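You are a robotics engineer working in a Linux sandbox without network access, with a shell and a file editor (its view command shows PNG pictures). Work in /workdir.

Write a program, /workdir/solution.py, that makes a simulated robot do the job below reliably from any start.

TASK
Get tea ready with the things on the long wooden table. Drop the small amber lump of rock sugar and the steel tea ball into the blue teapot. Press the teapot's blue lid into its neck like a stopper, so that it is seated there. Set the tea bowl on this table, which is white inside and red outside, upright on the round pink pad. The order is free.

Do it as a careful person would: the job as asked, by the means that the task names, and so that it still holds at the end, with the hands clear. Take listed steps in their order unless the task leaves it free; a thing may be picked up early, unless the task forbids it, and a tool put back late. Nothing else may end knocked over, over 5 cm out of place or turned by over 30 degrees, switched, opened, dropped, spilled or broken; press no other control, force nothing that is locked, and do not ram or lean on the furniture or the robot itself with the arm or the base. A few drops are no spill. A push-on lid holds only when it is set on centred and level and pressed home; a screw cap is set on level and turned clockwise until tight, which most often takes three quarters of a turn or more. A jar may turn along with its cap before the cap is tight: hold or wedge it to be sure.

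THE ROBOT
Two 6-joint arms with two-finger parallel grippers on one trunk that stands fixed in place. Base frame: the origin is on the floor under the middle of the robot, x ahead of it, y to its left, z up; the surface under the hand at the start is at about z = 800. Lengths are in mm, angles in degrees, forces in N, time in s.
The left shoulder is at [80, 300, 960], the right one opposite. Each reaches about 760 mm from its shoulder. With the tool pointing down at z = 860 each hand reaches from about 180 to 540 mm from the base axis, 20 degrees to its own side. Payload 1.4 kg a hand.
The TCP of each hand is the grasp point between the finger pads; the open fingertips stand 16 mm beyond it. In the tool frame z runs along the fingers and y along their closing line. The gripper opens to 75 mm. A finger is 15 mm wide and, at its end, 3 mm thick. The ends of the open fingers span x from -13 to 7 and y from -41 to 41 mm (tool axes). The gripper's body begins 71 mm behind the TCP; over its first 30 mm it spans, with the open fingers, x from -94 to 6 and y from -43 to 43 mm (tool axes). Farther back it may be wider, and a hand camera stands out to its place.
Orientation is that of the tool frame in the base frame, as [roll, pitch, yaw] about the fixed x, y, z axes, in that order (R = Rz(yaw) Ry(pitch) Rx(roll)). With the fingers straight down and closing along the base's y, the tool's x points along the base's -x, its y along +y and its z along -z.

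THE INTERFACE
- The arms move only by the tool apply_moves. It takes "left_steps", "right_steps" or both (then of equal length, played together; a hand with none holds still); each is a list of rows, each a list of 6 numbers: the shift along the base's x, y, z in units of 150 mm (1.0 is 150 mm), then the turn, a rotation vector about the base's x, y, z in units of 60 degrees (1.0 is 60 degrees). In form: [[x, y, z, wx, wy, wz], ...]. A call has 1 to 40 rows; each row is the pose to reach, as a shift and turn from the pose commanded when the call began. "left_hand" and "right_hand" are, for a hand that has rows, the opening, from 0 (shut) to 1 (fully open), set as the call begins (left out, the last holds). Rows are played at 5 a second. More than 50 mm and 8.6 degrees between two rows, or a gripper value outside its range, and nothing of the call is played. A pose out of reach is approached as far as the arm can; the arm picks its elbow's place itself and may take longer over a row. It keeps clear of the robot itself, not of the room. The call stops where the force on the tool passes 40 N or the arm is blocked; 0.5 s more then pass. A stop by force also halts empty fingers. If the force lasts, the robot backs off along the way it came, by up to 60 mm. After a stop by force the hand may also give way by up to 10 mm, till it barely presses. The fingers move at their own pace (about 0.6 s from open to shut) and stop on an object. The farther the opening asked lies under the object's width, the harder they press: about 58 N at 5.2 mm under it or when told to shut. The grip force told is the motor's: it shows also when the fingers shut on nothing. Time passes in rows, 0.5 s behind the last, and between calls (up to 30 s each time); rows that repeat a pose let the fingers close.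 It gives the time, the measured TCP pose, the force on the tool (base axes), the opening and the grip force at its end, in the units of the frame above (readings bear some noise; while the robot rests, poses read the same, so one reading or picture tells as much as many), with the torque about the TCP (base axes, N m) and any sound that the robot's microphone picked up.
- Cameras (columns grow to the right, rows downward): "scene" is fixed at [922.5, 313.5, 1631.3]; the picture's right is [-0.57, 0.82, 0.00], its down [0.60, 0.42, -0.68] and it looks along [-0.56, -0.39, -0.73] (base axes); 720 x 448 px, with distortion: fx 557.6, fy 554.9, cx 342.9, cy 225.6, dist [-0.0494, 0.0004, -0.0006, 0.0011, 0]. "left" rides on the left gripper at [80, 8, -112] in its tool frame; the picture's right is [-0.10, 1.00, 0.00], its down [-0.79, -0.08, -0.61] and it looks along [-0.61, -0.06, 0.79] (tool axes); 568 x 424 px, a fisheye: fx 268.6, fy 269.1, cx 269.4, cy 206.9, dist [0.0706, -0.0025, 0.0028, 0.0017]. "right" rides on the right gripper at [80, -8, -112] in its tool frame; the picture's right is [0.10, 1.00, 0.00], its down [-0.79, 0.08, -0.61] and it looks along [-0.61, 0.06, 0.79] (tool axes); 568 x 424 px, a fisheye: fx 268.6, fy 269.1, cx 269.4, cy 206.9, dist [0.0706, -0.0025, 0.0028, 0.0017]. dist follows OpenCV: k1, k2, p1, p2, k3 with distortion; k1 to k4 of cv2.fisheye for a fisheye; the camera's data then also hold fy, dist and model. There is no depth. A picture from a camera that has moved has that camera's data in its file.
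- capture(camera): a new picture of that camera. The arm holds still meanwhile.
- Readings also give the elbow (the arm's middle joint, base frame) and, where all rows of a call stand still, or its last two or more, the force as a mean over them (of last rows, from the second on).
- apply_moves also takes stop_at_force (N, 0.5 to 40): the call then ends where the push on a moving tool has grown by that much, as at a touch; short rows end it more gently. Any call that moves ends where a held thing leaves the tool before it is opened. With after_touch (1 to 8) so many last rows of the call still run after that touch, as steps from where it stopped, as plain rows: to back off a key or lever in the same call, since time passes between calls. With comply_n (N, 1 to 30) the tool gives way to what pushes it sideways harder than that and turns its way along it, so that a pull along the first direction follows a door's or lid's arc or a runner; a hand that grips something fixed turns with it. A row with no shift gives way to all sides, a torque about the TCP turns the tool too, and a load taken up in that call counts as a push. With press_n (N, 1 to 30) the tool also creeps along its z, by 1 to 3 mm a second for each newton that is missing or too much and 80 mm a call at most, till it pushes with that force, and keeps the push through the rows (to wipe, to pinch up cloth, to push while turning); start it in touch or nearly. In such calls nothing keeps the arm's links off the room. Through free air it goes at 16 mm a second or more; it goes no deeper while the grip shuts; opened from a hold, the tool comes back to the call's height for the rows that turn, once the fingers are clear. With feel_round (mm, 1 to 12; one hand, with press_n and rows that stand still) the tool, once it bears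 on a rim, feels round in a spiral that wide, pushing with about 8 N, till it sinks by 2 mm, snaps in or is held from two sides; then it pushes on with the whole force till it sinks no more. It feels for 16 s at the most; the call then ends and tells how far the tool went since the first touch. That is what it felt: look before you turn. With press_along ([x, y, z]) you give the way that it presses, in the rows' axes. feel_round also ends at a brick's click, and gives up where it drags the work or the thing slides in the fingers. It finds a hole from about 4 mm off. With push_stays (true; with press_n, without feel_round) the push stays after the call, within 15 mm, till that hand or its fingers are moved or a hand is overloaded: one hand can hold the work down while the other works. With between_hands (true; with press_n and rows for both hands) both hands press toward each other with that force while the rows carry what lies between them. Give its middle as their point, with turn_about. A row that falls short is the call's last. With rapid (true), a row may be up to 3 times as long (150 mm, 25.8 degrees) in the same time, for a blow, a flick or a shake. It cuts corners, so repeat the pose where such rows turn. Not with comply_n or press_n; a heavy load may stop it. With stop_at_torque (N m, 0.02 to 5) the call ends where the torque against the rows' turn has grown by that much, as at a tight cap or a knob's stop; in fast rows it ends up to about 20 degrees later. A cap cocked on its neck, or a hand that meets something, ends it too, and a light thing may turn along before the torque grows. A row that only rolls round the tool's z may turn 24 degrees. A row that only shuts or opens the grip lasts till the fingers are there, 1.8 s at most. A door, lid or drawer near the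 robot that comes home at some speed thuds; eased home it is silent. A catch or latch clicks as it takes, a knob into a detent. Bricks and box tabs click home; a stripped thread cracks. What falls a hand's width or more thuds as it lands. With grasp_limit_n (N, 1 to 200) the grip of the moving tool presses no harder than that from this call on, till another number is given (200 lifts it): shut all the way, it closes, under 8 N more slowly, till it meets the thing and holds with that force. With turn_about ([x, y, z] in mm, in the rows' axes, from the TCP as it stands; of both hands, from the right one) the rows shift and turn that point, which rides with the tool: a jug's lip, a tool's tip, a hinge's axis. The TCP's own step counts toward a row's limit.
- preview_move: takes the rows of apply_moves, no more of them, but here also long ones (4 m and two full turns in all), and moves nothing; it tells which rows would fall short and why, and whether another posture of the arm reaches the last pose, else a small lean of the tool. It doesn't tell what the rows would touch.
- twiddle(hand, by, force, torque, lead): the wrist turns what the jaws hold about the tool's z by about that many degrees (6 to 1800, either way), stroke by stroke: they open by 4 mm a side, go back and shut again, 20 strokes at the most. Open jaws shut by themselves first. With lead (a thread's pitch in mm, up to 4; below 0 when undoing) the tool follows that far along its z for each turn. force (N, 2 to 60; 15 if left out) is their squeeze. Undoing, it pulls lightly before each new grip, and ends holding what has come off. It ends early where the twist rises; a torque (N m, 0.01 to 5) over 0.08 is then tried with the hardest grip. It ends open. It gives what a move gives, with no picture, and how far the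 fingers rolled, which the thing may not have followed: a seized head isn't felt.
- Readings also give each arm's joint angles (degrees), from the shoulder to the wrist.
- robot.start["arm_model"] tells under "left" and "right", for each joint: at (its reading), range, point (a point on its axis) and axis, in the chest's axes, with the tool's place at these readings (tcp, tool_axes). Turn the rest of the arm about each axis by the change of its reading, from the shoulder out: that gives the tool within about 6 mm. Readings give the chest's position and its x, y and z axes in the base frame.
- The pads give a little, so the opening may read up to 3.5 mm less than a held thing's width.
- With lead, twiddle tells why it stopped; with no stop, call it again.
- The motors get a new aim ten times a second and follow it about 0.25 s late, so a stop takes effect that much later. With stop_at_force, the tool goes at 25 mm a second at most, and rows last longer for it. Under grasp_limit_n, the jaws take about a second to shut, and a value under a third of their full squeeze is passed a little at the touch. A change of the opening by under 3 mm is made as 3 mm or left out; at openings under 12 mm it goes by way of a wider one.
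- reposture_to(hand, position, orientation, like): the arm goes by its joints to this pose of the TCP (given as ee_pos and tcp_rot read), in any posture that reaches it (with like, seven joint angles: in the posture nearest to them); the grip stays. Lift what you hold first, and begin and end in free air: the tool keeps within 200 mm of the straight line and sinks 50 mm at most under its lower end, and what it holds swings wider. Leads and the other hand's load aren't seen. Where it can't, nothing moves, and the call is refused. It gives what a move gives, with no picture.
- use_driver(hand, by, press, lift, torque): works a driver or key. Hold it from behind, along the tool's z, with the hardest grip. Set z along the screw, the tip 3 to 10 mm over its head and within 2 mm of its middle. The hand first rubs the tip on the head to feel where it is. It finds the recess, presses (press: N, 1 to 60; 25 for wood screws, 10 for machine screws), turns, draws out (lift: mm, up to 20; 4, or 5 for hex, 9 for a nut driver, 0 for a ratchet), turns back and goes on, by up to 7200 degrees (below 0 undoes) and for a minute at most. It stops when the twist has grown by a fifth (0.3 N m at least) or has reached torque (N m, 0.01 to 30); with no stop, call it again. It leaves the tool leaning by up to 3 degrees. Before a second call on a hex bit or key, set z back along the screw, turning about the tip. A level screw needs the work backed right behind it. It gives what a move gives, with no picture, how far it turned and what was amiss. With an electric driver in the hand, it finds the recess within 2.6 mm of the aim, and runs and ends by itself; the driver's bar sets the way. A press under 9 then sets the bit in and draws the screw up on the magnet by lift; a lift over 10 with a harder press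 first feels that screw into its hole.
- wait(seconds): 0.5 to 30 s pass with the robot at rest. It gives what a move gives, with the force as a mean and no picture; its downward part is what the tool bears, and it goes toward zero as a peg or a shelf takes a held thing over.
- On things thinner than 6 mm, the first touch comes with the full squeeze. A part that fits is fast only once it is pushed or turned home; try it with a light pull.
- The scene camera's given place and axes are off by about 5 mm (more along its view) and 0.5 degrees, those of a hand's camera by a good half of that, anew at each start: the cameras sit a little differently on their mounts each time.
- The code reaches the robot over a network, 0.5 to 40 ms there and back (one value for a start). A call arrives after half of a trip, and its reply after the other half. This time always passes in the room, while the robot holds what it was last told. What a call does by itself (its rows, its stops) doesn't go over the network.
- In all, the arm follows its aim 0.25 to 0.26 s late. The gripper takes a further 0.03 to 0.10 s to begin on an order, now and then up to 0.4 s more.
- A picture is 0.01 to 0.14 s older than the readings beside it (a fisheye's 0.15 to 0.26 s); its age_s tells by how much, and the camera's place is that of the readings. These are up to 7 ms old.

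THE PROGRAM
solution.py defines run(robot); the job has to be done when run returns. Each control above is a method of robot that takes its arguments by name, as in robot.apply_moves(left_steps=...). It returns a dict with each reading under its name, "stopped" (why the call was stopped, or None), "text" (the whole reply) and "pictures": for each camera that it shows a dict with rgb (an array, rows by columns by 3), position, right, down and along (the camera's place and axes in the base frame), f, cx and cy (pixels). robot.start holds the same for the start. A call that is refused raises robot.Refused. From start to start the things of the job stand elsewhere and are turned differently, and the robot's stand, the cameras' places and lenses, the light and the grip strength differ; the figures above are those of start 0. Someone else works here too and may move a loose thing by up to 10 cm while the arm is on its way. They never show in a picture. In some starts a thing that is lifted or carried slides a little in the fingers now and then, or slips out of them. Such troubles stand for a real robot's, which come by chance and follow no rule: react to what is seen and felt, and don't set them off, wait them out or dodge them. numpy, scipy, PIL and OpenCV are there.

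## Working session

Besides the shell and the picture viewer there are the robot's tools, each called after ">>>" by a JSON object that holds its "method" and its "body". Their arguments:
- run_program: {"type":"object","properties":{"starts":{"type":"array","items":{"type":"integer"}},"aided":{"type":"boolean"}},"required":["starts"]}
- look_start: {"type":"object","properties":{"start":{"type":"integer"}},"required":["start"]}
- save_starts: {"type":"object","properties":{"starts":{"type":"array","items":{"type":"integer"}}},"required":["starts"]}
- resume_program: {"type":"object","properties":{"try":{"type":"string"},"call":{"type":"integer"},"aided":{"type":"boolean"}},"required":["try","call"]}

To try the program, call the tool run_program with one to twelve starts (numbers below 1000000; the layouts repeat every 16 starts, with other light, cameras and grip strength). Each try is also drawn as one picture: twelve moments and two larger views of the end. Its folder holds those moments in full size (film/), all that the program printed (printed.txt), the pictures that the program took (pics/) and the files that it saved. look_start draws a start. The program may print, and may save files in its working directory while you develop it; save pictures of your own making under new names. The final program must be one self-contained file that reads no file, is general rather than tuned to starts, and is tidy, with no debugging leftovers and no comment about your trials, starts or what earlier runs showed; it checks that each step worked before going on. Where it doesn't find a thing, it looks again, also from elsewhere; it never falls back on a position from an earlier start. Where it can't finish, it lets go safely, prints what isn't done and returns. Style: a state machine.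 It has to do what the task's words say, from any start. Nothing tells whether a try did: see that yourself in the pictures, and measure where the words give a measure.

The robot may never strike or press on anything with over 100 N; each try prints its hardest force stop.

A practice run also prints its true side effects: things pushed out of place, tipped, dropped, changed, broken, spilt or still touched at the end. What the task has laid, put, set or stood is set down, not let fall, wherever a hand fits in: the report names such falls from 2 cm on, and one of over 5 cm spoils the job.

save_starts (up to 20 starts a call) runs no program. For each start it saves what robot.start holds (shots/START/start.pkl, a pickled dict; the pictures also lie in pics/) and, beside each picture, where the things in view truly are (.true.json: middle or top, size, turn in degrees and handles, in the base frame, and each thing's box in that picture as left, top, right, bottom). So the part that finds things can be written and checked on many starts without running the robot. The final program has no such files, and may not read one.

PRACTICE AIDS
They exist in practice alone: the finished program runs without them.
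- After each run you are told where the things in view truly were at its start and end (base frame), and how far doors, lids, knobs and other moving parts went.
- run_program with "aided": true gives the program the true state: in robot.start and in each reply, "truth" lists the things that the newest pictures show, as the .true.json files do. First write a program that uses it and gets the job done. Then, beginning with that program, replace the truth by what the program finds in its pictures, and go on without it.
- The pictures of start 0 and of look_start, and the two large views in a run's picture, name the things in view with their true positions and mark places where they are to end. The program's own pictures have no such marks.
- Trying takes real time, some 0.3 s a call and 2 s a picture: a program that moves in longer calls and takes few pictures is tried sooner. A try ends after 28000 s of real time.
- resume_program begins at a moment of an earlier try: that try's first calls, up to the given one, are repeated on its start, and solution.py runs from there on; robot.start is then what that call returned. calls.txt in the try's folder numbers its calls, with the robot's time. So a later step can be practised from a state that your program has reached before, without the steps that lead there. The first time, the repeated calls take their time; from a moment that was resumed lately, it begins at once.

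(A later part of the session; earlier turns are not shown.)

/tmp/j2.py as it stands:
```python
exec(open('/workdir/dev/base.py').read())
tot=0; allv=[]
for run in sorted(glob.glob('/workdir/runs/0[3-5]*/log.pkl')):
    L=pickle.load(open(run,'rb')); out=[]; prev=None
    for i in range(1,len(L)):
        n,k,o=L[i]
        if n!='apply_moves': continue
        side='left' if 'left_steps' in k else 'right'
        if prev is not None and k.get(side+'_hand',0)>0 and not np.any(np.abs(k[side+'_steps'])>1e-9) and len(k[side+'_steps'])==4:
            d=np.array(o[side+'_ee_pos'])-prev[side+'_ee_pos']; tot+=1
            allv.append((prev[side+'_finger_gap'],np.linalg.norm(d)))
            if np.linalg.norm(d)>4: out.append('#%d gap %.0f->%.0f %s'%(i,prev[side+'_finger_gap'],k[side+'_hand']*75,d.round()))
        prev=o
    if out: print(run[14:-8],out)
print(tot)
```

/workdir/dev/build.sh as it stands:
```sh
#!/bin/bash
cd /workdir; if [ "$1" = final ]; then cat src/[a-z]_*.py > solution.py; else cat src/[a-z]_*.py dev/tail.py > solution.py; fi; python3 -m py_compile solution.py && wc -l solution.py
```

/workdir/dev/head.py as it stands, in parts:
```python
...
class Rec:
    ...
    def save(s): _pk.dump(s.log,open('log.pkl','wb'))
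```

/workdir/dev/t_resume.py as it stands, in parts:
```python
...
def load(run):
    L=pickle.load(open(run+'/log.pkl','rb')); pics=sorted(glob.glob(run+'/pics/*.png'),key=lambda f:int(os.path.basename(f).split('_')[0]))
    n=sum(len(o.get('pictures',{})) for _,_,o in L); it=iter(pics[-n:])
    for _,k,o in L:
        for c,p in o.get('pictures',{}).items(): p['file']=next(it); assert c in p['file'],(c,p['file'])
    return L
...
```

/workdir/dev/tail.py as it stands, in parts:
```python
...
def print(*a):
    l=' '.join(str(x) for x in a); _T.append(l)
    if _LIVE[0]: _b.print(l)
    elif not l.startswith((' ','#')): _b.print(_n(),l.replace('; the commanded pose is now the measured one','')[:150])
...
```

>>> {"method": "run_program", "body": {"starts": [4009,5017,5012,5011], "aided": true}}

```text
start 4009: the program ran to its end; ended at 216 s after 127 calls; force stops 0; side effects: none; picture: runs/058_start4009/film.png
truly, at the start (base frame, mm): rock sugar lump middle [476.0, 378.0, 808.0], turned 57.0 degrees; teapot middle [420.0, 69.0, 858.0], turned 90.0 degrees; filled tea ball middle [276.0, 220.0, 832.0], turned -25.0 degrees; teapot lid middle [490.0, -155.0, 827.0], turned 136.0 degrees; tea bowl middle [280.0, 99.0, 827.0], turned 89.0 degrees; quilted pot pad middle [690.0, 135.0, 807.0]
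truly, at the end (base frame, mm): teapot middle [420.0, 69.0, 858.0], turned 90.0 degrees; teapot lid middle [420.0, 63.0, 931.0], turned 162.0 degrees; tea bowl middle [674.0, 140.0, 842.0], turned 152.0 degrees; quilted pot pad middle [690.0, 135.0, 807.0]
#127 END calls 128 cpu 27 MB 319

start 5017: the program ran to its end; ended at 225 s after 134 calls; force stops 0; side effects: none; picture: runs/058_start5017/film.png
truly, at the start (base frame, mm): rock sugar lump middle [476.0, 378.0, 808.0], turned 57.0 degrees; teapot middle [420.0, 69.0, 858.0], turned 90.0 degrees; filled tea ball middle [276.0, 220.0, 832.0], turned -25.0 degrees; teapot lid middle [490.0, -155.0, 827.0], turned 136.0 degrees; tea bowl middle [280.0, 99.0, 827.0], turned 89.0 degrees; quilted pot pad middle [690.0, 135.0, 807.0]
truly, at the end (base frame, mm): teapot middle [420.0, 69.0, 858.0], turned 90.0 degrees; teapot lid middle [422.0, 65.0, 931.0], turned 161.0 degrees; tea bowl middle [670.0, 145.0, 842.0], turned 162.0 degrees; quilted pot pad middle [690.0, 135.0, 807.0]
#134 END calls 135 cpu 28 MB 321

start 5012: the program ran to its end; ended at 220 s after 132 calls; force stops 0; side effects: none; picture: runs/058_start5012/film.png
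truly, at the start (base frame, mm): rock sugar lump middle [656.0, 36.0, 808.0], turned 118.0 degrees; teapot middle [520.0, -254.0, 858.0], turned 90.0 degrees; filled tea ball middle [424.0, -67.0, 832.0], turned 21.0 degrees; teapot lid middle [416.0, -463.0, 827.0], turned -119.0 degrees; tea bowl middle [390.0, -258.0, 827.0], turned 90.0 degrees; quilted pot pad middle [790.0, -265.0, 807.0]
truly, at the end (base frame, mm): rock sugar lump middle [499.0, -254.0, 815.0], turned -62.0 degrees; teapot middle [520.0, -254.0, 858.0], turned 90.0 degrees; filled tea ball middle [554.0, -259.0, 837.0], turned -18.0 degrees; teapot lid middle [520.0, -258.0, 931.0], turned -84.0 degrees; tea bowl middle [751.0, -263.0, 842.0], turned 106.0 degrees; quilted pot pad middle [790.0, -265.0, 807.0]
#132 END calls 133 cpu 30 MB 348

start 5011: the program ran to its end; ended at 224 s after 130 calls; force stops 0; side effects: none; picture: runs/058_start5011/film.png
truly, at the start (base frame, mm): rock sugar lump middle [587.0, 213.0, 808.0], turned 61.0 degrees; teapot middle [446.0, 46.0, 858.0], turned 89.0 degrees; filled tea ball middle [477.0, 294.0, 832.0], turned -102.0 degrees; teapot lid middle [451.0, -220.0, 827.0], turned -122.0 degrees; tea bowl middle [290.0, 90.0, 827.0], turned 90.0 degrees; quilted pot pad middle [690.0, -15.0, 807.0]
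truly, at the end (base frame, mm): rock sugar lump middle [420.0, 30.0, 816.0], turned 59.0 degrees; teapot middle [446.0, 46.0, 858.0], turned 89.0 degrees; filled tea ball middle [483.0, 33.0, 834.0], turned -119.0 degrees; teapot lid middle [444.0, 42.0, 931.0], turned -91.0 degrees; tea bowl middle [687.0, -18.0, 842.0], turned 30.0 degrees; quilted pot pad middle [690.0, -15.0, 807.0]
#130 END calls 131 cpu 27 MB 301
```

```bash
cd /workdir; grep -n "RADIUS" src/d_things.py src/g_plan.py | head; for r in runs/058*; do echo == $r; sed -n '/STATE seat/,$p' $r/trace.txt | grep -v stage | cut -c1-170; done; python3 /tmp/j2.py | tail -4
```

```text
src/d_things.py:159:    RADIUS, TOP = 160.0, 15.0
== runs/058_start4009
#76 STATE seat lid
   #78 look 339 [ 3.  -2.4 -0.1 -0.8 -0.1 -0. ]
   #78 locate teapot 1 True [429.4  60.7 800.5]  [-0.9 -2.4  0.2] (K 0.65 1.4) (0.43 0.62 1.3) (0.41 0.50 0.6 @460,93)
   #78 load None [-0.9  0.1  1.5 -0.2 -1.   0.1] at [436.1  60.  944.5] tilt 0.8 fits 0.77 0.73 0.69 0.35 0.25
   #82 locate teapot 1 True [429.6  60.4 800.4]  [ 0.2 -0.3 -0.1] (K 0.54 0.9) (0.63 0.26 1.3 @405,34) (0.56 0.29 0.5 @463,98)
   #82 load None [ 0.3  0.  -0.4  0.1 -0.  -0. ] at [426.4  59.1 926.8] tilt 0.2 fits 0.77 0.77 0.33 0.28 0.08
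   #87 locate teapot 1 True [429.6  60.3 800.5]  [ 0.1 -0.1  0.2] (K 0.50 0.9) (0.56 0.26 0.5 @469,97) (0.56 0.26 1.2 @405,34)
   #87 load None [ 0.1 -0.  -0.2 -0.   0.2  0. ] at [428.1  59.8 920.1] tilt 0.4 fits 0.75 0.73 0.34 0.37 0.30
   #90 locate teapot 1 True [429.6  60.2 800.5]  [-0.1 -0.1 -0. ] (K 0.48 0.9) (0.55 0.30 1.2 @405,33) (0.49 0.44 0.9)
   #90 load None [-0.2 -0.   0.1 -0.2  0.1  0.1] at [430.6  61.1 906.7] tilt 0.9 fits 0.69 0.71 0.23 0.31 0.25
#90 STATE press lid
  #91 !! stopped in row 8 (right hand): the arm was blocked; the commanded pose is now the measured one []
   #92 exert [  2.9   3.  -38. ] felt [-2.3 -2.4 30.4] moved [-0.1 -0.9 -1.  -0.2 -0.2  0.2]
  #93 !! stopped in row 8 (right hand): the arm was blocked; the commanded pose is now the measured one []
   #94 exert [  2.9   3.  -38. ] felt [-2.3 -2.4 30.4] moved [-1.3 -0.6  1.9 -0.4  0.2  0. ]
   #95 load None [-1.3 -0.2  0.9 -0.3 -1.7  0.1] at [430.8  59.5 907.5] tilt 2.3 fits 0.65 0.63 0.62 0.33 0.25
   #96 grip right 48 -> 47.9 0.0 [427.6  56.3 953.5] lean 26
   #98 covered True
#98 STATE choose lid
#100 STATE fetch tea bowl
   #102 locate tea bowl 1 True [290.4  97.5 800.8]  [-0.1 -1.1  1.4] (K 0.96 0.8) (0.81 0.93 0.8) (0.53 0.33 0.3 @161,152)
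   #104 settled [ 1.8 -0.6  3.3 -0.2 -0.6  0.1]
   #105 locate tea bowl 1 True [290.2  97.8 800.9]  [-0.1  0.4  0.1] (K 0.98 0.7) (0.79 0.98 0.7) (0.56 0.32 0.3 @159,166)
   #109 locate tea bowl 1 True [289.8  99.7 801.5]  [-0.4  1.9  0.5] (K 0.92 0.6) (0.78 0.97 0.6)
   #111 grip left 0 -> 3.6 35.7 [312.7 144.7 846.8] lean 35
#112 STATE carry tea bowl
   #114 load None [1.5 0.8 2.5 3.5 1.3 4.1] at [290.1  98.  832.7] tilt 1.4 fits 0.16 0.98 0.37 0.18 0.16
#114 STATE set_down tea bowl
   #119 look 285 [ 3.   1.1  6.4 -0.1 -2.2 -0.1]
   #119 locate pad 1 True [696.1 126.1 799.1]  [-1.3 -3.9  0.1] (K 0.50 0.4) (0.71 0.58 0.4)
   #119 load None [ 1.3  3.  -3.5  1.6  2.3  4.4] at [691.5 133.5 869.4] tilt 1.7 fits 0.02 0.79 0.22 0.11 0.24
   #122 look 306 [-3.3 -0.3 -6.6  0.3  1.8  0.2]
   #122 load None [ 0.2  0.1 -0.5  2.4  2.   4.2] at [684.1 131.7 817.1] tilt 0.5 fits 0.04 0.93 0.26 0.07 0.19
   #123 grip left 32 -> 32.5 0.0 [652.5 170.2 854.2] lean 34
   #125 locate tea bowl 1 True [685.2 131.9 816. ]  [ 1.2  0.2 -1.1] (K 0.83 0.9) (0.79 0.83 0.9)
#125 STATE choose tea bowl
END calls 128 cpu 27 MB 319
== runs/058_start5011
#80 STATE seat lid
   #82 look 430 [ 2.7 -0.1 -3.8 -0.5 -0.2 -0. ]
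   #82 locate teapot 1 True [441.8  46.2 800.3]  [-0.7 -0.1 -1.6] (K 0.65 1.4) (0.63 0.36 0.6 @474,79) (0.44 0.65 1.4)
   #82 load None [-1.3  0.1  1.7 -0.3 -1.6  0.1] at [448.7  45.7 942.8] tilt 1.2 fits 0.69 0.75 0.80 0.35 0.22
   #85 locate teapot 1 True [442.   46.1 800.3]  [ 0.2 -0.   0. ] (K 0.58 0.9) (0.59 0.41 0.5 @479,81) (0.51 0.58 0.9)
   #85 load None [ 0.3 -0.1 -0.1  0.   0.4 -0. ] at [439.4  44.4 926.3] tilt 0.7 fits 0.73 0.45 0.71 0.36 0.20
   #90 locate teapot 1 True [442.   46.  800.2]  [ 0.  -0.1 -0.1] (K 0.51 0.9) (0.56 0.42 0.4 @485,80) (0.51 0.49 0.9)
   #90 load None [-1.1  0.   1.5  0.1 -1.3 -0.1] at [440.8  45.6 919. ] tilt 1.3 fits 0.71 0.63 0.75 0.28 0.20
   #96 locate teapot 1 True [442.2  46.  800. ]  [ 0.2 -0.  -0.2] (K 0.47 0.9) (0.45 0.45 0.5 @478,89) (0.44 0.51 0.9)
   #96 load None [ 1.   0.3 -1.1  0.   1.7 -0. ] at [443.1  47.7 906.5] tilt 0.7 fits 0.65 0.63 0.30 0.17 0.30
#96 STATE press lid
  #97 !! stopped in row 8 (right hand): the arm was blocked; the commanded pose is now the measured one []
   #98 exert [  3.    2.5 -38. ] felt [-2.4 -2.  30.4] moved [-2.5 -2.2 -1.6 -0.5  0.7  0. ]
  #99 !! stopped in row 8 (right hand): the arm was blocked; the commanded pose is now the measured one []
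   #100 exert [  3.    2.5 -38. ] felt [-2.4 -2.  30.4] moved [-0.6  0.4  0.5 -0.  -0.1  0.2]
   #101 load None [-2.9  0.   1.  -0.2 -4.8  0.1] at [441.8  47.4 905.1] tilt 3.4 fits 0.52 0.17 0.19 0.28 0.17
   #102 grip right 48 -> 47.7 0.0 [437.8  44.  954. ] lean 24
   #104 covered True
#104 STATE choose lid
#106 STATE fetch tea bowl
   #108 look 118 [-0.4 -2.6 -1.9 -0.6  0.  -0.3]
   #108 locate tea bowl 1 True [285.4  91.7 801.4]  [-1.   0.9  0.7] (K 0.95 1.0) (0.76 0.90 1.0)
   #109 settled [ 3.9 -0.9  0.1  0.2 -0.5 -0.5]
   #110 locate tea bowl 1 True [284.7  91.9 801.6]  [-0.7  0.2  0.2] (K 0.87 0.9) (0.73 0.87 0.9)
   #113 locate tea bowl 1 True [285.1  92.  801.9]  [0.4 0.  0.3] (K 0.56 0.9) (0.68 0.53 0.8) (0.53 0.43 0.7 @299,133)
   #114 grip right 0 -> 5.6 30.3 [317.2  50.7 846.8] lean 45
#115 STATE carry tea bowl
   #117 load None [-2.6  0.6  0.  -1.9  2.3  2.7] at [286.5  89.9 831.8] tilt 3.9 fits 0.05 0.34 0.24 0.95 0.14
#117 STATE set_down tea bowl
   #122 locate pad 1 True [688.9  -9.8 798.6]  [ 4.6  3.4 -0.6] (K 0.60 0.4) (0.71 0.88 0.4)
   #122 load None [-3.6  0.7  4.8 -1.1 -2.6 -0.2] at [681.3 -14.8 854.3] tilt 2.9 fits 0.10 0.25 0.23 0.75 0.22
   #123 settled [-0.  -1.2  2.8  0.3 -0.1  0.3]
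   #125 look 51 [-0.4  1.2 -0.8 -0.  -0.1  0.2]
   #125 load None [-0.4  0.6  0.2 -0.4  0.   0.4] at [685.1 -13.5 816. ] tilt 1.0 fits 0.05 0.32 0.30 0.95 0.18
   #126 grip right 32 -> 31.8 0.0 [669.7 -62.5 862. ] lean 44
   #128 locate tea bowl 1 True [683.1 -14.  816.2]  [-2.  -0.5  0.2] (K 0.91 0.9) (0.80 0.93 0.9)
#128 STATE choose tea bowl
END calls 131 cpu 27 MB 301
== runs/058_start5012
#79 STATE seat lid
   #81 locate teapot 1 True [ 520.2 -259.6  800.7]  [-0.2 -0.  -0.6] (K 0.68 1.4) (0.63 0.59 0.5 @558,-250) (0.38 0.65 1.4)
   #81 load None [ 0.5  0.3 -0.8 -0.3  1.   0.1] at [ 518.8 -259.1  948.5] tilt 0.9 fits 0.78 0.76 0.34 0.67 0.30
   #85 locate teapot 1 True [ 520.2 -259.6  800.5]  [-0.  -0.  -0.2] (K 0.57 1.0) (0.56 0.41 0.5 @564,-248)
   #85 load None [-0.4 -0.   0.4 -0.2 -0.6  0.1] at [ 519.3 -258.8  927.2] tilt 0.5 fits 0.86 0.65 0.36 0.19 0.32
   #87 locate teapot 1 True [ 520.2 -259.6  800.4]  [ 0.1  0.  -0. ] (K 0.48 1.0)
   #87 load None [ 0.6  0.  -0.7  0.5  0.8  0.2] at [ 518.  -259.1  921.6] tilt 0.5 fits 0.69 0.75 0.29 0.28 0.38
   #91 locate teapot 1 True [ 520.2 -259.7  800.4]  [-0.  -0.1 -0.1] (K 0.46 1.0) (0.43 0.48 1.0)
   #91 load None [-1.3 -0.   0.5 -0.1  2.9 -0. ] at [ 522.2 -259.2  906.3] tilt 1.9 fits 0.50 0.44 0.17 0.25 0.15
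#91 STATE press lid
  #92 !! stopped in row 8 (right hand): the arm was blocked; the commanded pose is now the measured one []
   #93 exert [  3.3   0.3 -38. ] felt [-2.6 -0.3 30.4] moved [-0.7  0.3 -1.1  0.1 -0.1  0. ]
  #94 !! stopped in row 8 (right hand): the arm was blocked; the commanded pose is now the measured one []
   #95 exert [  3.3   0.3 -38. ] felt [-2.6 -0.3 30.4] moved [ 0.5 -0.  -0.2 -0.   0.1  0. ]
   #96 load None [-0.9 -0.   0.2 -0.  -0.6  0. ] at [ 523.  -259.   905.6] tilt 1.2 fits 0.52 0.48 0.23 0.25 0.05
   #97 grip right 48 -> 47.7 0.0 [ 515.7 -260.5  950.3] lean 20
   #99 covered True
#99 STATE choose lid
#101 STATE fetch tea bowl
   #103 locate tea bowl 1 True [ 389.2 -259.3  799.9]  [-2.5 -1.8  0. ] (K 0.95 0.7) (0.74 0.97 0.7) (0.57 0.26 0.7 @405,-293)
   #105 locate tea bowl 1 True [ 389.4 -259.1  799.7]  [ 0.1  0.2 -0.2] (K 0.94 0.6) (0.71 0.97 0.6)
   #111 locate tea bowl 1 True [ 389.  -259.1  799.8]  [-0.4  0.1  0.1] (K 0.88 0.4) (0.56 0.88 0.4)
   #113 grip right 0 -> 6.2 51.4 [ 357.8 -218.   845.9] lean 45
#114 STATE carry tea bowl
   #116 load None [-3.2  2.1  0.8  0.4  1.3 -1. ] at [ 385.3 -256.4  833.3] tilt 2.3 fits 0.15 0.33 0.34 1.00 0.15
#116 STATE set_down tea bowl
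   #121 locate pad 1 True [ 784.5 -269.9  800.1]  [-3.4 -5.   1.3] (K 0.61 0.4) (0.68 0.55 0.4 @777,-273) (0.52 0.41 0.4 @776,-277)
   #121 load None [-1.4  1.1  1.2  0.  -1.9  0.9] at [ 747.9 -263.5  849.3] tilt 2.5 fits 0.22 0.44 0.23 0.95 0.17
   #127 load None [-0.2 -0.5  0.8  0.  -0.  -0. ] at [ 750.7 -264.4  816.6] tilt 0.6 fits 0.02 0.42 0.23 0.95 0.27
   #128 grip right 32 -> 32.1 0.1 [ 713.1 -234.4  865.6] lean 45
   #130 locate tea bowl 1 True [ 751.1 -264.4  815.5]  [ 0.4 -0.1 -1. ] (K 0.68 1.0) (0.83 0.72 1.0)
#130 STATE choose tea bowl
END calls 133 cpu 30 MB 348
== runs/058_start5017
#79 STATE seat lid
   #81 look 397 [ 2.8 -2.   0.3 -0.9 -0.  -0.1]
   #81 locate teapot 1 True [429.2  59.7 800.8]  [-1.  -2.2 -0.1] (K 0.68 1.4)
   #81 load None [ 0.1  0.1 -0.1 -0.4  0.2  0.2] at [433.8  57.5 946.9] tilt 0.5 fits 0.70 0.54 0.70 0.43 0.21
   #87 locate teapot 1 True [429.2  59.5 800.3]  [ 0.  -0.2 -0.5] (K 0.45 1.1) (0.61 0.29 0.5 @467,97) (0.51 0.42 1.1)
   #87 load None [-0.1  0.1  0.2  0.1 -0.2 -0.1] at [427.3  57.4 927.8] tilt 0.3 fits 0.66 0.74 0.70 0.35 0.26
   #92 locate teapot 1 True [429.2  59.4 800.9]  [-0.  -0.1  0.5] (K 0.48 0.9) (0.56 0.32 0.4 @465,104) (0.44 0.41 0.9)
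   #92 load None [ 1.2  0.  -1.8 -0.1  1.4 -0. ] at [425.3  58.5 919.4] tilt 1.4 fits 0.62 0.68 0.64 0.44 0.22
   #98 locate teapot 1 True [429.4  59.3 800.5]  [ 0.2 -0.1 -0.4] (K 0.49 0.9) (0.50 0.32 0.6 @465,114)
   #98 load None [-0.2 -0.1  0.2 -0.1 -0.   0. ] at [429.8  59.2 907. ] tilt 0.6 fits 0.56 0.60 0.60 0.33 0.26
#98 STATE press lid
  #99 !! stopped in row 8 (right hand): the arm was blocked; the commanded pose is now the measured one []
   #100 exert [  3.   3. -38.] felt [-2.4 -2.4 30.4] moved [-0.1  1.3 -1.   0.2 -0.2  0. ]
  #101 !! stopped in row 8 (right hand): the arm was blocked; the commanded pose is now the measured one []
   #102 exert [  3.   3. -38.] felt [-2.4 -2.4 30.4] moved [-0.4 -0.9  0.5 -0.2 -0.   0.1]
   #103 load None [-1.8 -0.   0.4 -0.5  2.5  0.2] at [431.9  59.5 906.9] tilt 1.9 fits 0.40 0.60 0.39 0.28 0.30
   #104 grip right 48 -> 47.8 0.1 [428.5  55.5 948.8] lean 27
   #106 covered True
#106 STATE choose lid
#108 STATE fetch tea bowl
   #110 locate tea bowl 1 True [290.1  96.3 800.6]  [ 1.8 -1.9  1.1] (K 0.93 0.8) (0.79 0.96 0.8)
   #112 locate tea bowl 1 True [290.   96.9 800.8]  [-0.1  0.6  0.2] (K 0.88 0.7) (0.77 0.81 0.7) (0.52 0.48 0.4 @384,30)
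   #117 locate tea bowl 1 True [289.7  98.3 801.1]  [-0.3  1.4  0.3] (K 0.86 0.6) (0.74 0.89 0.6)
   #118 grip left 0 -> 3.1 35.9 [312.1 143.7 846.6] lean 35
#119 STATE carry tea bowl
   #121 load None [2.3 0.8 1.1 3.9 0.8 4.2] at [287.3  98.5 833.1] tilt 1.8 fits 0.22 0.95 0.37 0.19 0.23
#121 STATE set_down tea bowl
   #126 look 336 [ 4.1  1.9 11.  -0.2 -2.6 -0.1]
   #126 locate pad 1 True [696.2 126.2 799.1]  [ 1.4 -4.9  0.2] (K 0.48 0.4 @690,126) (0.71 0.39 0.4 @688,123) (0.47 0.79 0.4)
   #126 load None [ 0.3  0.7 -0.6 -0.3  0.1  0.1] at [692.1 135.2 868.2] tilt 1.7 fits 0.13 0.40 0.19 0.11 0.12
   #127 settled [-1.9  0.  -4.8 -0.3  0.6 -0.2]
   #129 look 201 [-4.  -1.1 -8.5  0.2  2.3  0.2]
   #129 load None [ 0.1 -0.2 -0.2  0.2 -0.  -0.1] at [686.8 131.6 816.8] tilt 0.6 fits 0.04 0.28 0.29 0.14 0.22
   #130 grip left 32 -> 32.2 0.0 [648.1 168.8 853.6] lean 32
   #132 locate tea bowl 1 True [682.8 136.4 816.2]  [-4.   4.8 -0.6] (K 0.74 0.9) (0.81 0.70 0.9)
#132 STATE choose tea bowl
END calls 135 cpu 28 MB 321
058_start4009 ['#123 gap 4->32 [-2.  0. -8.]']
058_start5012 ['#128 gap 6->32 [3. 0. 4.]']
058_start5017 ['#130 gap 3->32 [ -3.   0. -10.]']
400
```

View /workdir/runs/058_start5012/film.png

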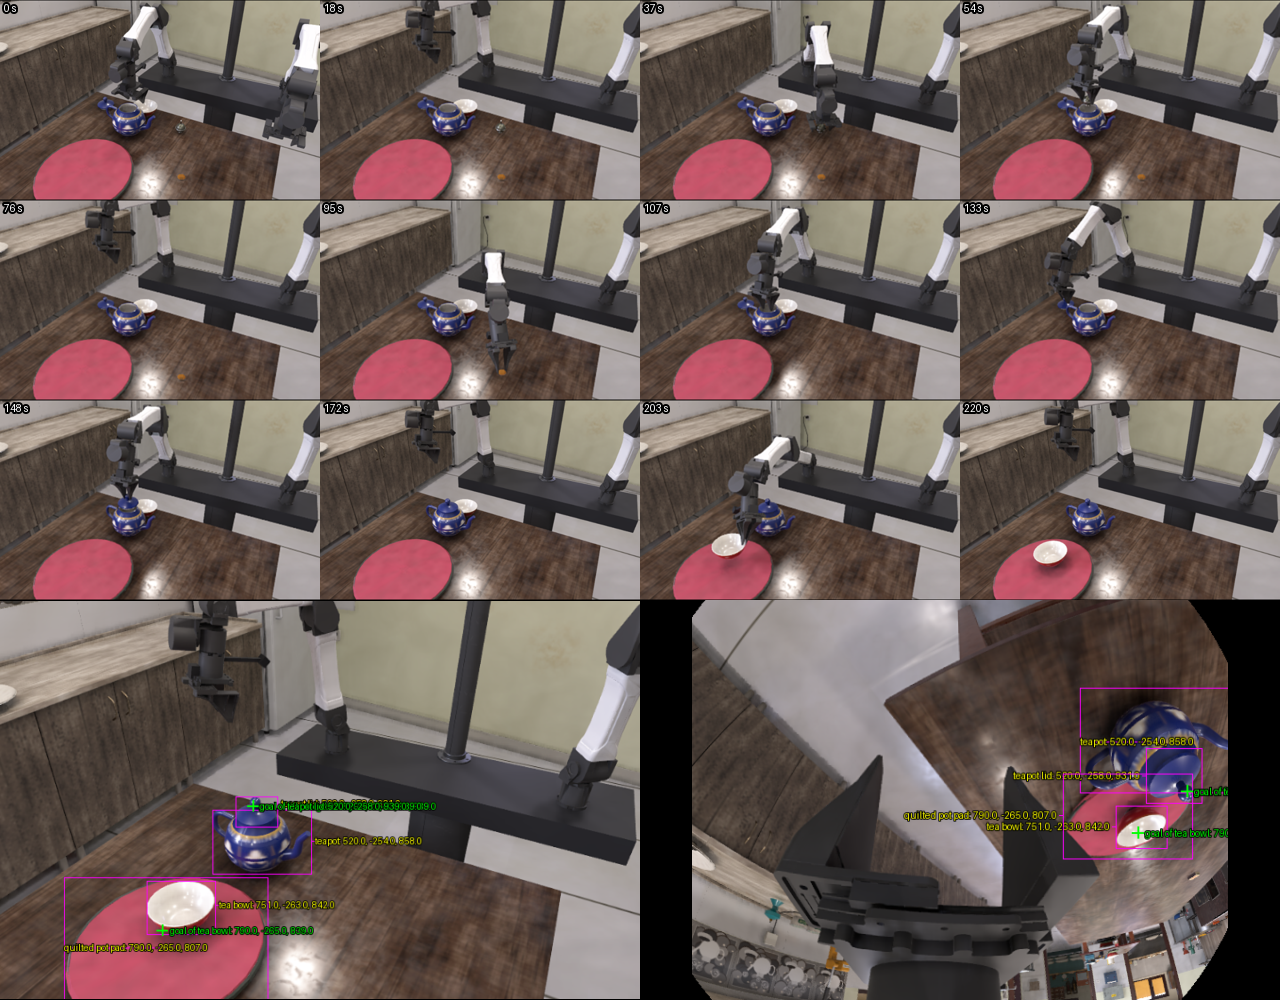

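```bash
cd /workdir; dev/build.sh final; md5sum solution.py; cp solution.py old/solution_059_final.py; awk 'length>120' solution.py | wc -l; grep -n "pickle\|open(\|truth" solution.py
```

```text
1838 solution.py
310ee57646ba289489803f593974c718  solution.py
0
```

>>> {"method": "run_program", "body": {"starts": [5020,5021,5022,5023,5024,5025]}}

```text
start 5020: the program ran to its end; ended at 209 s after 118 calls; force stops 0; side effects: none; picture: runs/059_start5020/film.png
truly, at the start (base frame, mm): rock sugar lump middle [529.0, 464.0, 808.0], turned 42.0 degrees; teapot middle [520.0, 187.0, 858.0], turned 90.0 degrees; filled tea ball middle [496.0, 347.0, 832.0], turned -109.0 degrees; teapot lid middle [415.0, 12.0, 827.0], turned 178.0 degrees; tea bowl middle [390.0, 183.0, 827.0], turned 90.0 degrees; quilted pot pad middle [790.0, 235.0, 807.0]
truly, at the end (base frame, mm): teapot middle [520.0, 186.0, 858.0], turned 91.0 degrees; teapot lid middle [522.0, 181.0, 931.0], turned -162.0 degrees; tea bowl middle [744.0, 238.0, 842.0], turned 87.0 degrees; quilted pot pad middle [790.0, 235.0, 807.0]

start 5021: the program ran to its end; ended at 233 s after 132 calls; force stops 0; side effects: none; picture: runs/059_start5021/film.png
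truly, at the start (base frame, mm): rock sugar lump middle [508.0, 69.0, 808.0], turned -145.0 degrees; teapot middle [482.0, -121.0, 858.0], turned 87.0 degrees; filled tea ball middle [350.0, -33.0, 832.0], turned 117.0 degrees; teapot lid middle [517.0, -410.0, 827.0], turned 29.0 degrees; tea bowl middle [318.0, -164.0, 827.0], turned -78.0 degrees; quilted pot pad middle [740.0, -115.0, 807.0]
truly, at the end (base frame, mm): rock sugar lump middle [455.0, -137.0, 814.0], turned 98.0 degrees; teapot middle [482.0, -121.0, 858.0], turned 87.0 degrees; teapot lid middle [481.0, -126.0, 931.0], turned 64.0 degrees; tea bowl middle [720.0, -111.0, 842.0], turned -84.0 degrees; quilted pot pad middle [740.0, -115.0, 807.0]

start 5022: the program ran to its end; ended at 275 s after 172 calls; force stops 0; side effects: none; picture: runs/059_start5022/film.png
truly, at the start (base frame, mm): rock sugar lump middle [631.0, 336.0, 808.0], turned -141.0 degrees; teapot middle [481.0, 79.0, 858.0], turned -88.0 degrees; filled tea ball middle [330.0, 190.0, 832.0], turned -114.0 degrees; teapot lid middle [465.0, -172.0, 827.0], turned -143.0 degrees; tea bowl middle [315.0, 53.0, 827.0], turned -3.0 degrees; quilted pot pad middle [740.0, 85.0, 807.0]
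truly, at the end (base frame, mm): teapot middle [482.0, 78.0, 858.0], turned -90.0 degrees; teapot lid middle [481.0, 82.0, 931.0], turned -98.0 degrees; tea bowl middle [718.0, 78.0, 842.0], turned 5.0 degrees; quilted pot pad middle [740.0, 85.0, 807.0]
Setback: something holds the right hand back

start 5023: the program ran to its end; ended at 209 s after 120 calls; force stops 0; side effects: none; picture: runs/059_start5023/film.png
truly, at the start (base frame, mm): rock sugar lump middle [358.0, 361.0, 808.0], turned -19.0 degrees; teapot middle [420.0, 122.0, 858.0], turned 90.0 degrees; filled tea ball middle [465.0, 361.0, 832.0], turned 49.0 degrees; teapot lid middle [442.0, -137.0, 827.0], turned -80.0 degrees; tea bowl middle [278.0, 140.0, 827.0], turned 179.0 degrees; quilted pot pad middle [690.0, 35.0, 807.0]
truly, at the end (base frame, mm): teapot middle [420.0, 121.0, 858.0], turned 90.0 degrees; teapot lid middle [423.0, 117.0, 931.0], turned -61.0 degrees; tea bowl middle [688.0, 28.0, 842.0], turned -124.0 degrees; quilted pot pad middle [690.0, 35.0, 807.0]

start 5024: the program ran to its end; ended at 224 s after 124 calls; force stops 0; side effects: none; picture: runs/059_start5024/film.png
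truly, at the start (base frame, mm): rock sugar lump middle [497.0, 245.0, 808.0], turned -77.0 degrees; teapot middle [492.0, 55.0, 858.0], turned -89.0 degrees; filled tea ball middle [381.0, 189.0, 832.0], turned 103.0 degrees; teapot lid middle [406.0, -188.0, 827.0], turned 71.0 degrees; tea bowl middle [327.0, 73.0, 827.0], turned 141.0 degrees; quilted pot pad middle [740.0, -115.0, 807.0]
truly, at the end (base frame, mm): teapot middle [492.0, 55.0, 858.0], turned -89.0 degrees; teapot lid middle [493.0, 58.0, 931.0], turned 95.0 degrees; tea bowl middle [727.0, -112.0, 842.0], turned 80.0 degrees; quilted pot pad middle [740.0, -115.0, 807.0]

start 5025: the program ran to its end; ended at 204 s after 118 calls; force stops 0; side effects: none; picture: runs/059_start5025/film.png
truly, at the start (base frame, mm): rock sugar lump middle [526.0, 119.0, 808.0], turned -22.0 degrees; teapot middle [470.0, -130.0, 858.0], turned 90.0 degrees; filled tea ball middle [427.0, 188.0, 832.0], turned 170.0 degrees; teapot lid middle [489.0, -327.0, 827.0], turned 50.0 degrees; tea bowl middle [337.0, -71.0, 827.0], turned -90.0 degrees; quilted pot pad middle [740.0, -115.0, 807.0]
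truly, at the end (base frame, mm): rock sugar lump middle [478.0, -129.0, 815.0], turned -34.0 degrees; teapot middle [470.0, -130.0, 858.0], turned 90.0 degrees; teapot lid middle [469.0, -133.0, 931.0], turned 65.0 degrees; tea bowl middle [719.0, -122.0, 842.0], turned -105.0 degrees; quilted pot pad middle [740.0, -115.0, 807.0]
```

```bash
cd /workdir; cut -c1-200 runs/059_start5022/calls.txt | sed -n 60,175p; ls runs/059_start5022/pics | tr '\n' ' '
```

```text
60 111.7 s apply_moves
61 111.7 s capture
62 116.9 s apply_moves
63 121.4 s apply_moves
64 121.4 s capture
65 125.2 s apply_moves
66 125.2 s capture
67 127.3 s apply_moves
68 127.3 s capture
69 129.3 s apply_moves
70 130.3 s apply_moves
71 130.3 s capture
72 131.5 s apply_moves
73 134.0 s apply_moves
74 135.5 s apply_moves
75 135.5 s capture
76 135.6 s capture
77 140.7 s apply_moves
78 140.7 s capture
79 141.4 s capture
80 142.9 s apply_moves
81 144.4 s apply_moves
82 145.4 s apply_moves
83 145.4 s capture
84 146.9 s apply_moves
85 147.9 s apply_moves
86 148.8 s apply_moves
87 149.7 s apply_moves
88 149.7 s capture
89 151.3 s apply_moves
90 152.2 s apply_moves
91 153.1 s apply_moves
92 154.2 s apply_moves
93 155.6 s apply_moves
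94 156.9 s apply_moves
95 158.0 s apply_moves
96 158.0 s capture
97 158.1 s capture
98 162.7 s apply_moves
99 164.0 s apply_moves
100 165.9 s apply_moves
101 166.0 s capture
102 167.8 s apply_moves
103 170.1 s apply_moves
104 170.1 s capture
105 174.8 s apply_moves
106 174.8 s capture
107 180.7 s apply_moves
108 180.7 s capture
109 182.7 s apply_moves
110 182.7 s capture
111 184.8 s apply_moves
112 185.7 s apply_moves
113 185.7 s capture
114 188.7 s apply_moves
115 190.2 s apply_moves
116 190.2 s capture
117 190.3 s capture
118 194.7 s apply_moves
119 194.7 s capture
120 196.4 s apply_moves
121 197.3 s apply_moves
122 198.3 s apply_moves
123 199.2 s apply_moves
124 200.1 s apply_moves
125 200.1 s capture
126 201.9 s apply_moves
127 202.8 s apply_moves
128 203.8 s apply_moves
129 204.7 s apply_moves
130 205.6 s apply_moves
131 205.6 s capture
132 207.3 s apply_moves
133 208.2 s apply_moves
134 210.1 s apply_moves
135 210.1 s capture
136 210.6 s capture
137 214.0 s apply_moves
138 215.3 s apply_moves
139 217.6 s apply_moves
140 219.0 s apply_moves
141 219.0 s capture
142 221.9 s apply_moves
143 224.2 s apply_moves
144 224.2 s capture
145 229.0 s apply_moves
146 229.0 s capture
147 236.2 s apply_moves
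148 236.3 s capture
149 238.2 s apply_moves
150 238.2 s capture
151 240.2 s apply_moves
152 241.1 s apply_moves
153 241.1 s capture
154 244.6 s apply_moves
155 246.1 s apply_moves
156 246.1 s capture
157 246.2 s capture
158 249.7 s apply_moves
159 251.6 s apply_moves
160 254.8 s apply_moves
161 257.9 s apply_moves
162 260.0 s apply_moves
163 260.0 s capture
164 261.8 s apply_moves
165 262.9 s apply_moves
166 264.4 s apply_moves
167 264.4 s capture
168 266.4 s apply_moves
169 268.7 s apply_moves
170 268.7 s capture
171 274.9 s apply_moves
172 275.0 s capture
000_left.json 000_left.png 000_right.json 000_right.png 000_scene.json 000_scene.png 005_left.json 005_left.png 007_left.json 007_left.png 011_right.json 011_right.png 013_right.json 013_right.png 016_scene.json 016_scene.png 017_scene.json 017_scene.png 020_left.json 020_left.png 022_left.json 022_left.png 024_left.json 024_left.png 028_scene.json 028_scene.png 029_left.json 029_left.png 031_left.json 031_left.png 035_left.json 035_left.png 042_left.json 042_left.png 046_scene.json 046_scene.png 048_left.json 048_left.png 051_left.json 051_left.png 057_left.json 057_left.png 062_scene.json 062_scene.png 063_left.json 063_left.png 066_left.json 066_left.png 069_left.json 069_left.png 076_left.json 076_left.png 080_scene.json 080_scene.png 082_right.json 082_right.png 084_right.json 084_right.png 088_right.json 088_right.png 092_scene.json 092_scene.png 093_right.json 093_right.png 095_right.json 095_right.png 096_scene.json 096_scene.png 100_right.json 100_right.png 106_right.json 106_right.png 115_scene.json 115_scene.png 116_right.json 116_right.png 120_right.json 120_right.png 124_right.json 124_right.png 126_scene.json 126_scene.png 128_left.json 128_left.png 130_left.json 130_left.png 134_left.json 134_left.png 137_scene.json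 137_scene.png 138_left.json 138_left.png 140_left.json 140_left.png 146_left.json 146_left.png 153_left.json 153_left.png 157_left.json 157_left.png 158_left.json 158_left.png 164_left.json 164_left.png 167_left.json 167_left.png 170_scene.json 170_scene.png 172_left.json 172_left.png 174_left.json 174_left.png 178_left.json 178_left.png 181_scene.json 181_scene.png 182_left.json 182_left.png 189_left.json 189_left.png 193_left.json 193_left.png 196_left.json 196_left.png 199_scene.json 199_scene.png 
```

View /workdir/runs/059_start5022/film.png

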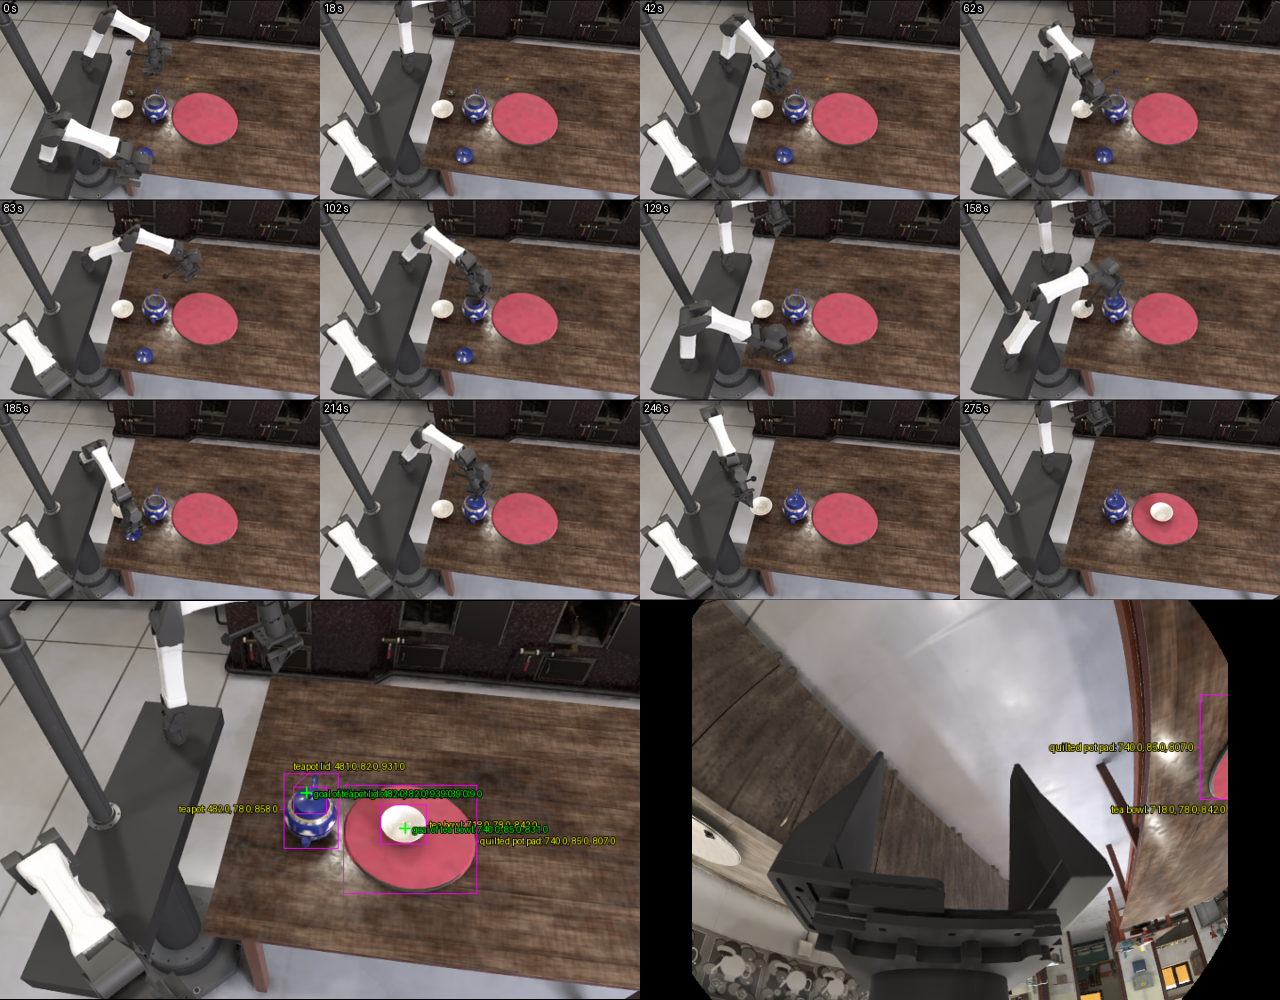

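```bash
cd /workdir; python3 - <<'E'
from PIL import Image, ImageDraw
import json
d='runs/059_start5022/pics/'
names=['088_right','093_right','095_right','100_right','106_right','116_right']
im=Image.new('RGB',(568*3,424*2))
for i,n in enumerate(names):
    p=Image.open(d+n+'.png').convert('RGB'); ImageDraw.Draw(p).text((8,8),n,fill=(255,255,0)); im.paste(p,(568*(i%3),424*(i//3)))
    j=json.load(open(d+n+'.json')); print(n,{k:j[k] for k in ('position','along') if k in j})
im.save('pics/m.png')
E
```

```text
088_right {'position': [343.0, -222.3, 883.1], 'along': [0.883, 0.3489, -0.314]}
093_right {'position': [345.8, -222.3, 918.6], 'along': [0.8858, 0.3481, -0.3067]}
095_right {'position': [392.4, -16.1, 1030.8], 'along': [0.6402, 0.6861, -0.3453]}
100_right {'position': [391.3, -14.6, 1010.1], 'along': [0.6394, 0.685, -0.3491]}
106_right {'position': [396.0, -15.2, 1007.7], 'along': [0.6445, 0.6876, -0.3345]}
116_right {'position': [394.6, -25.5, 1026.7], 'along': [0.6378, 0.6724, -0.3757]}
```

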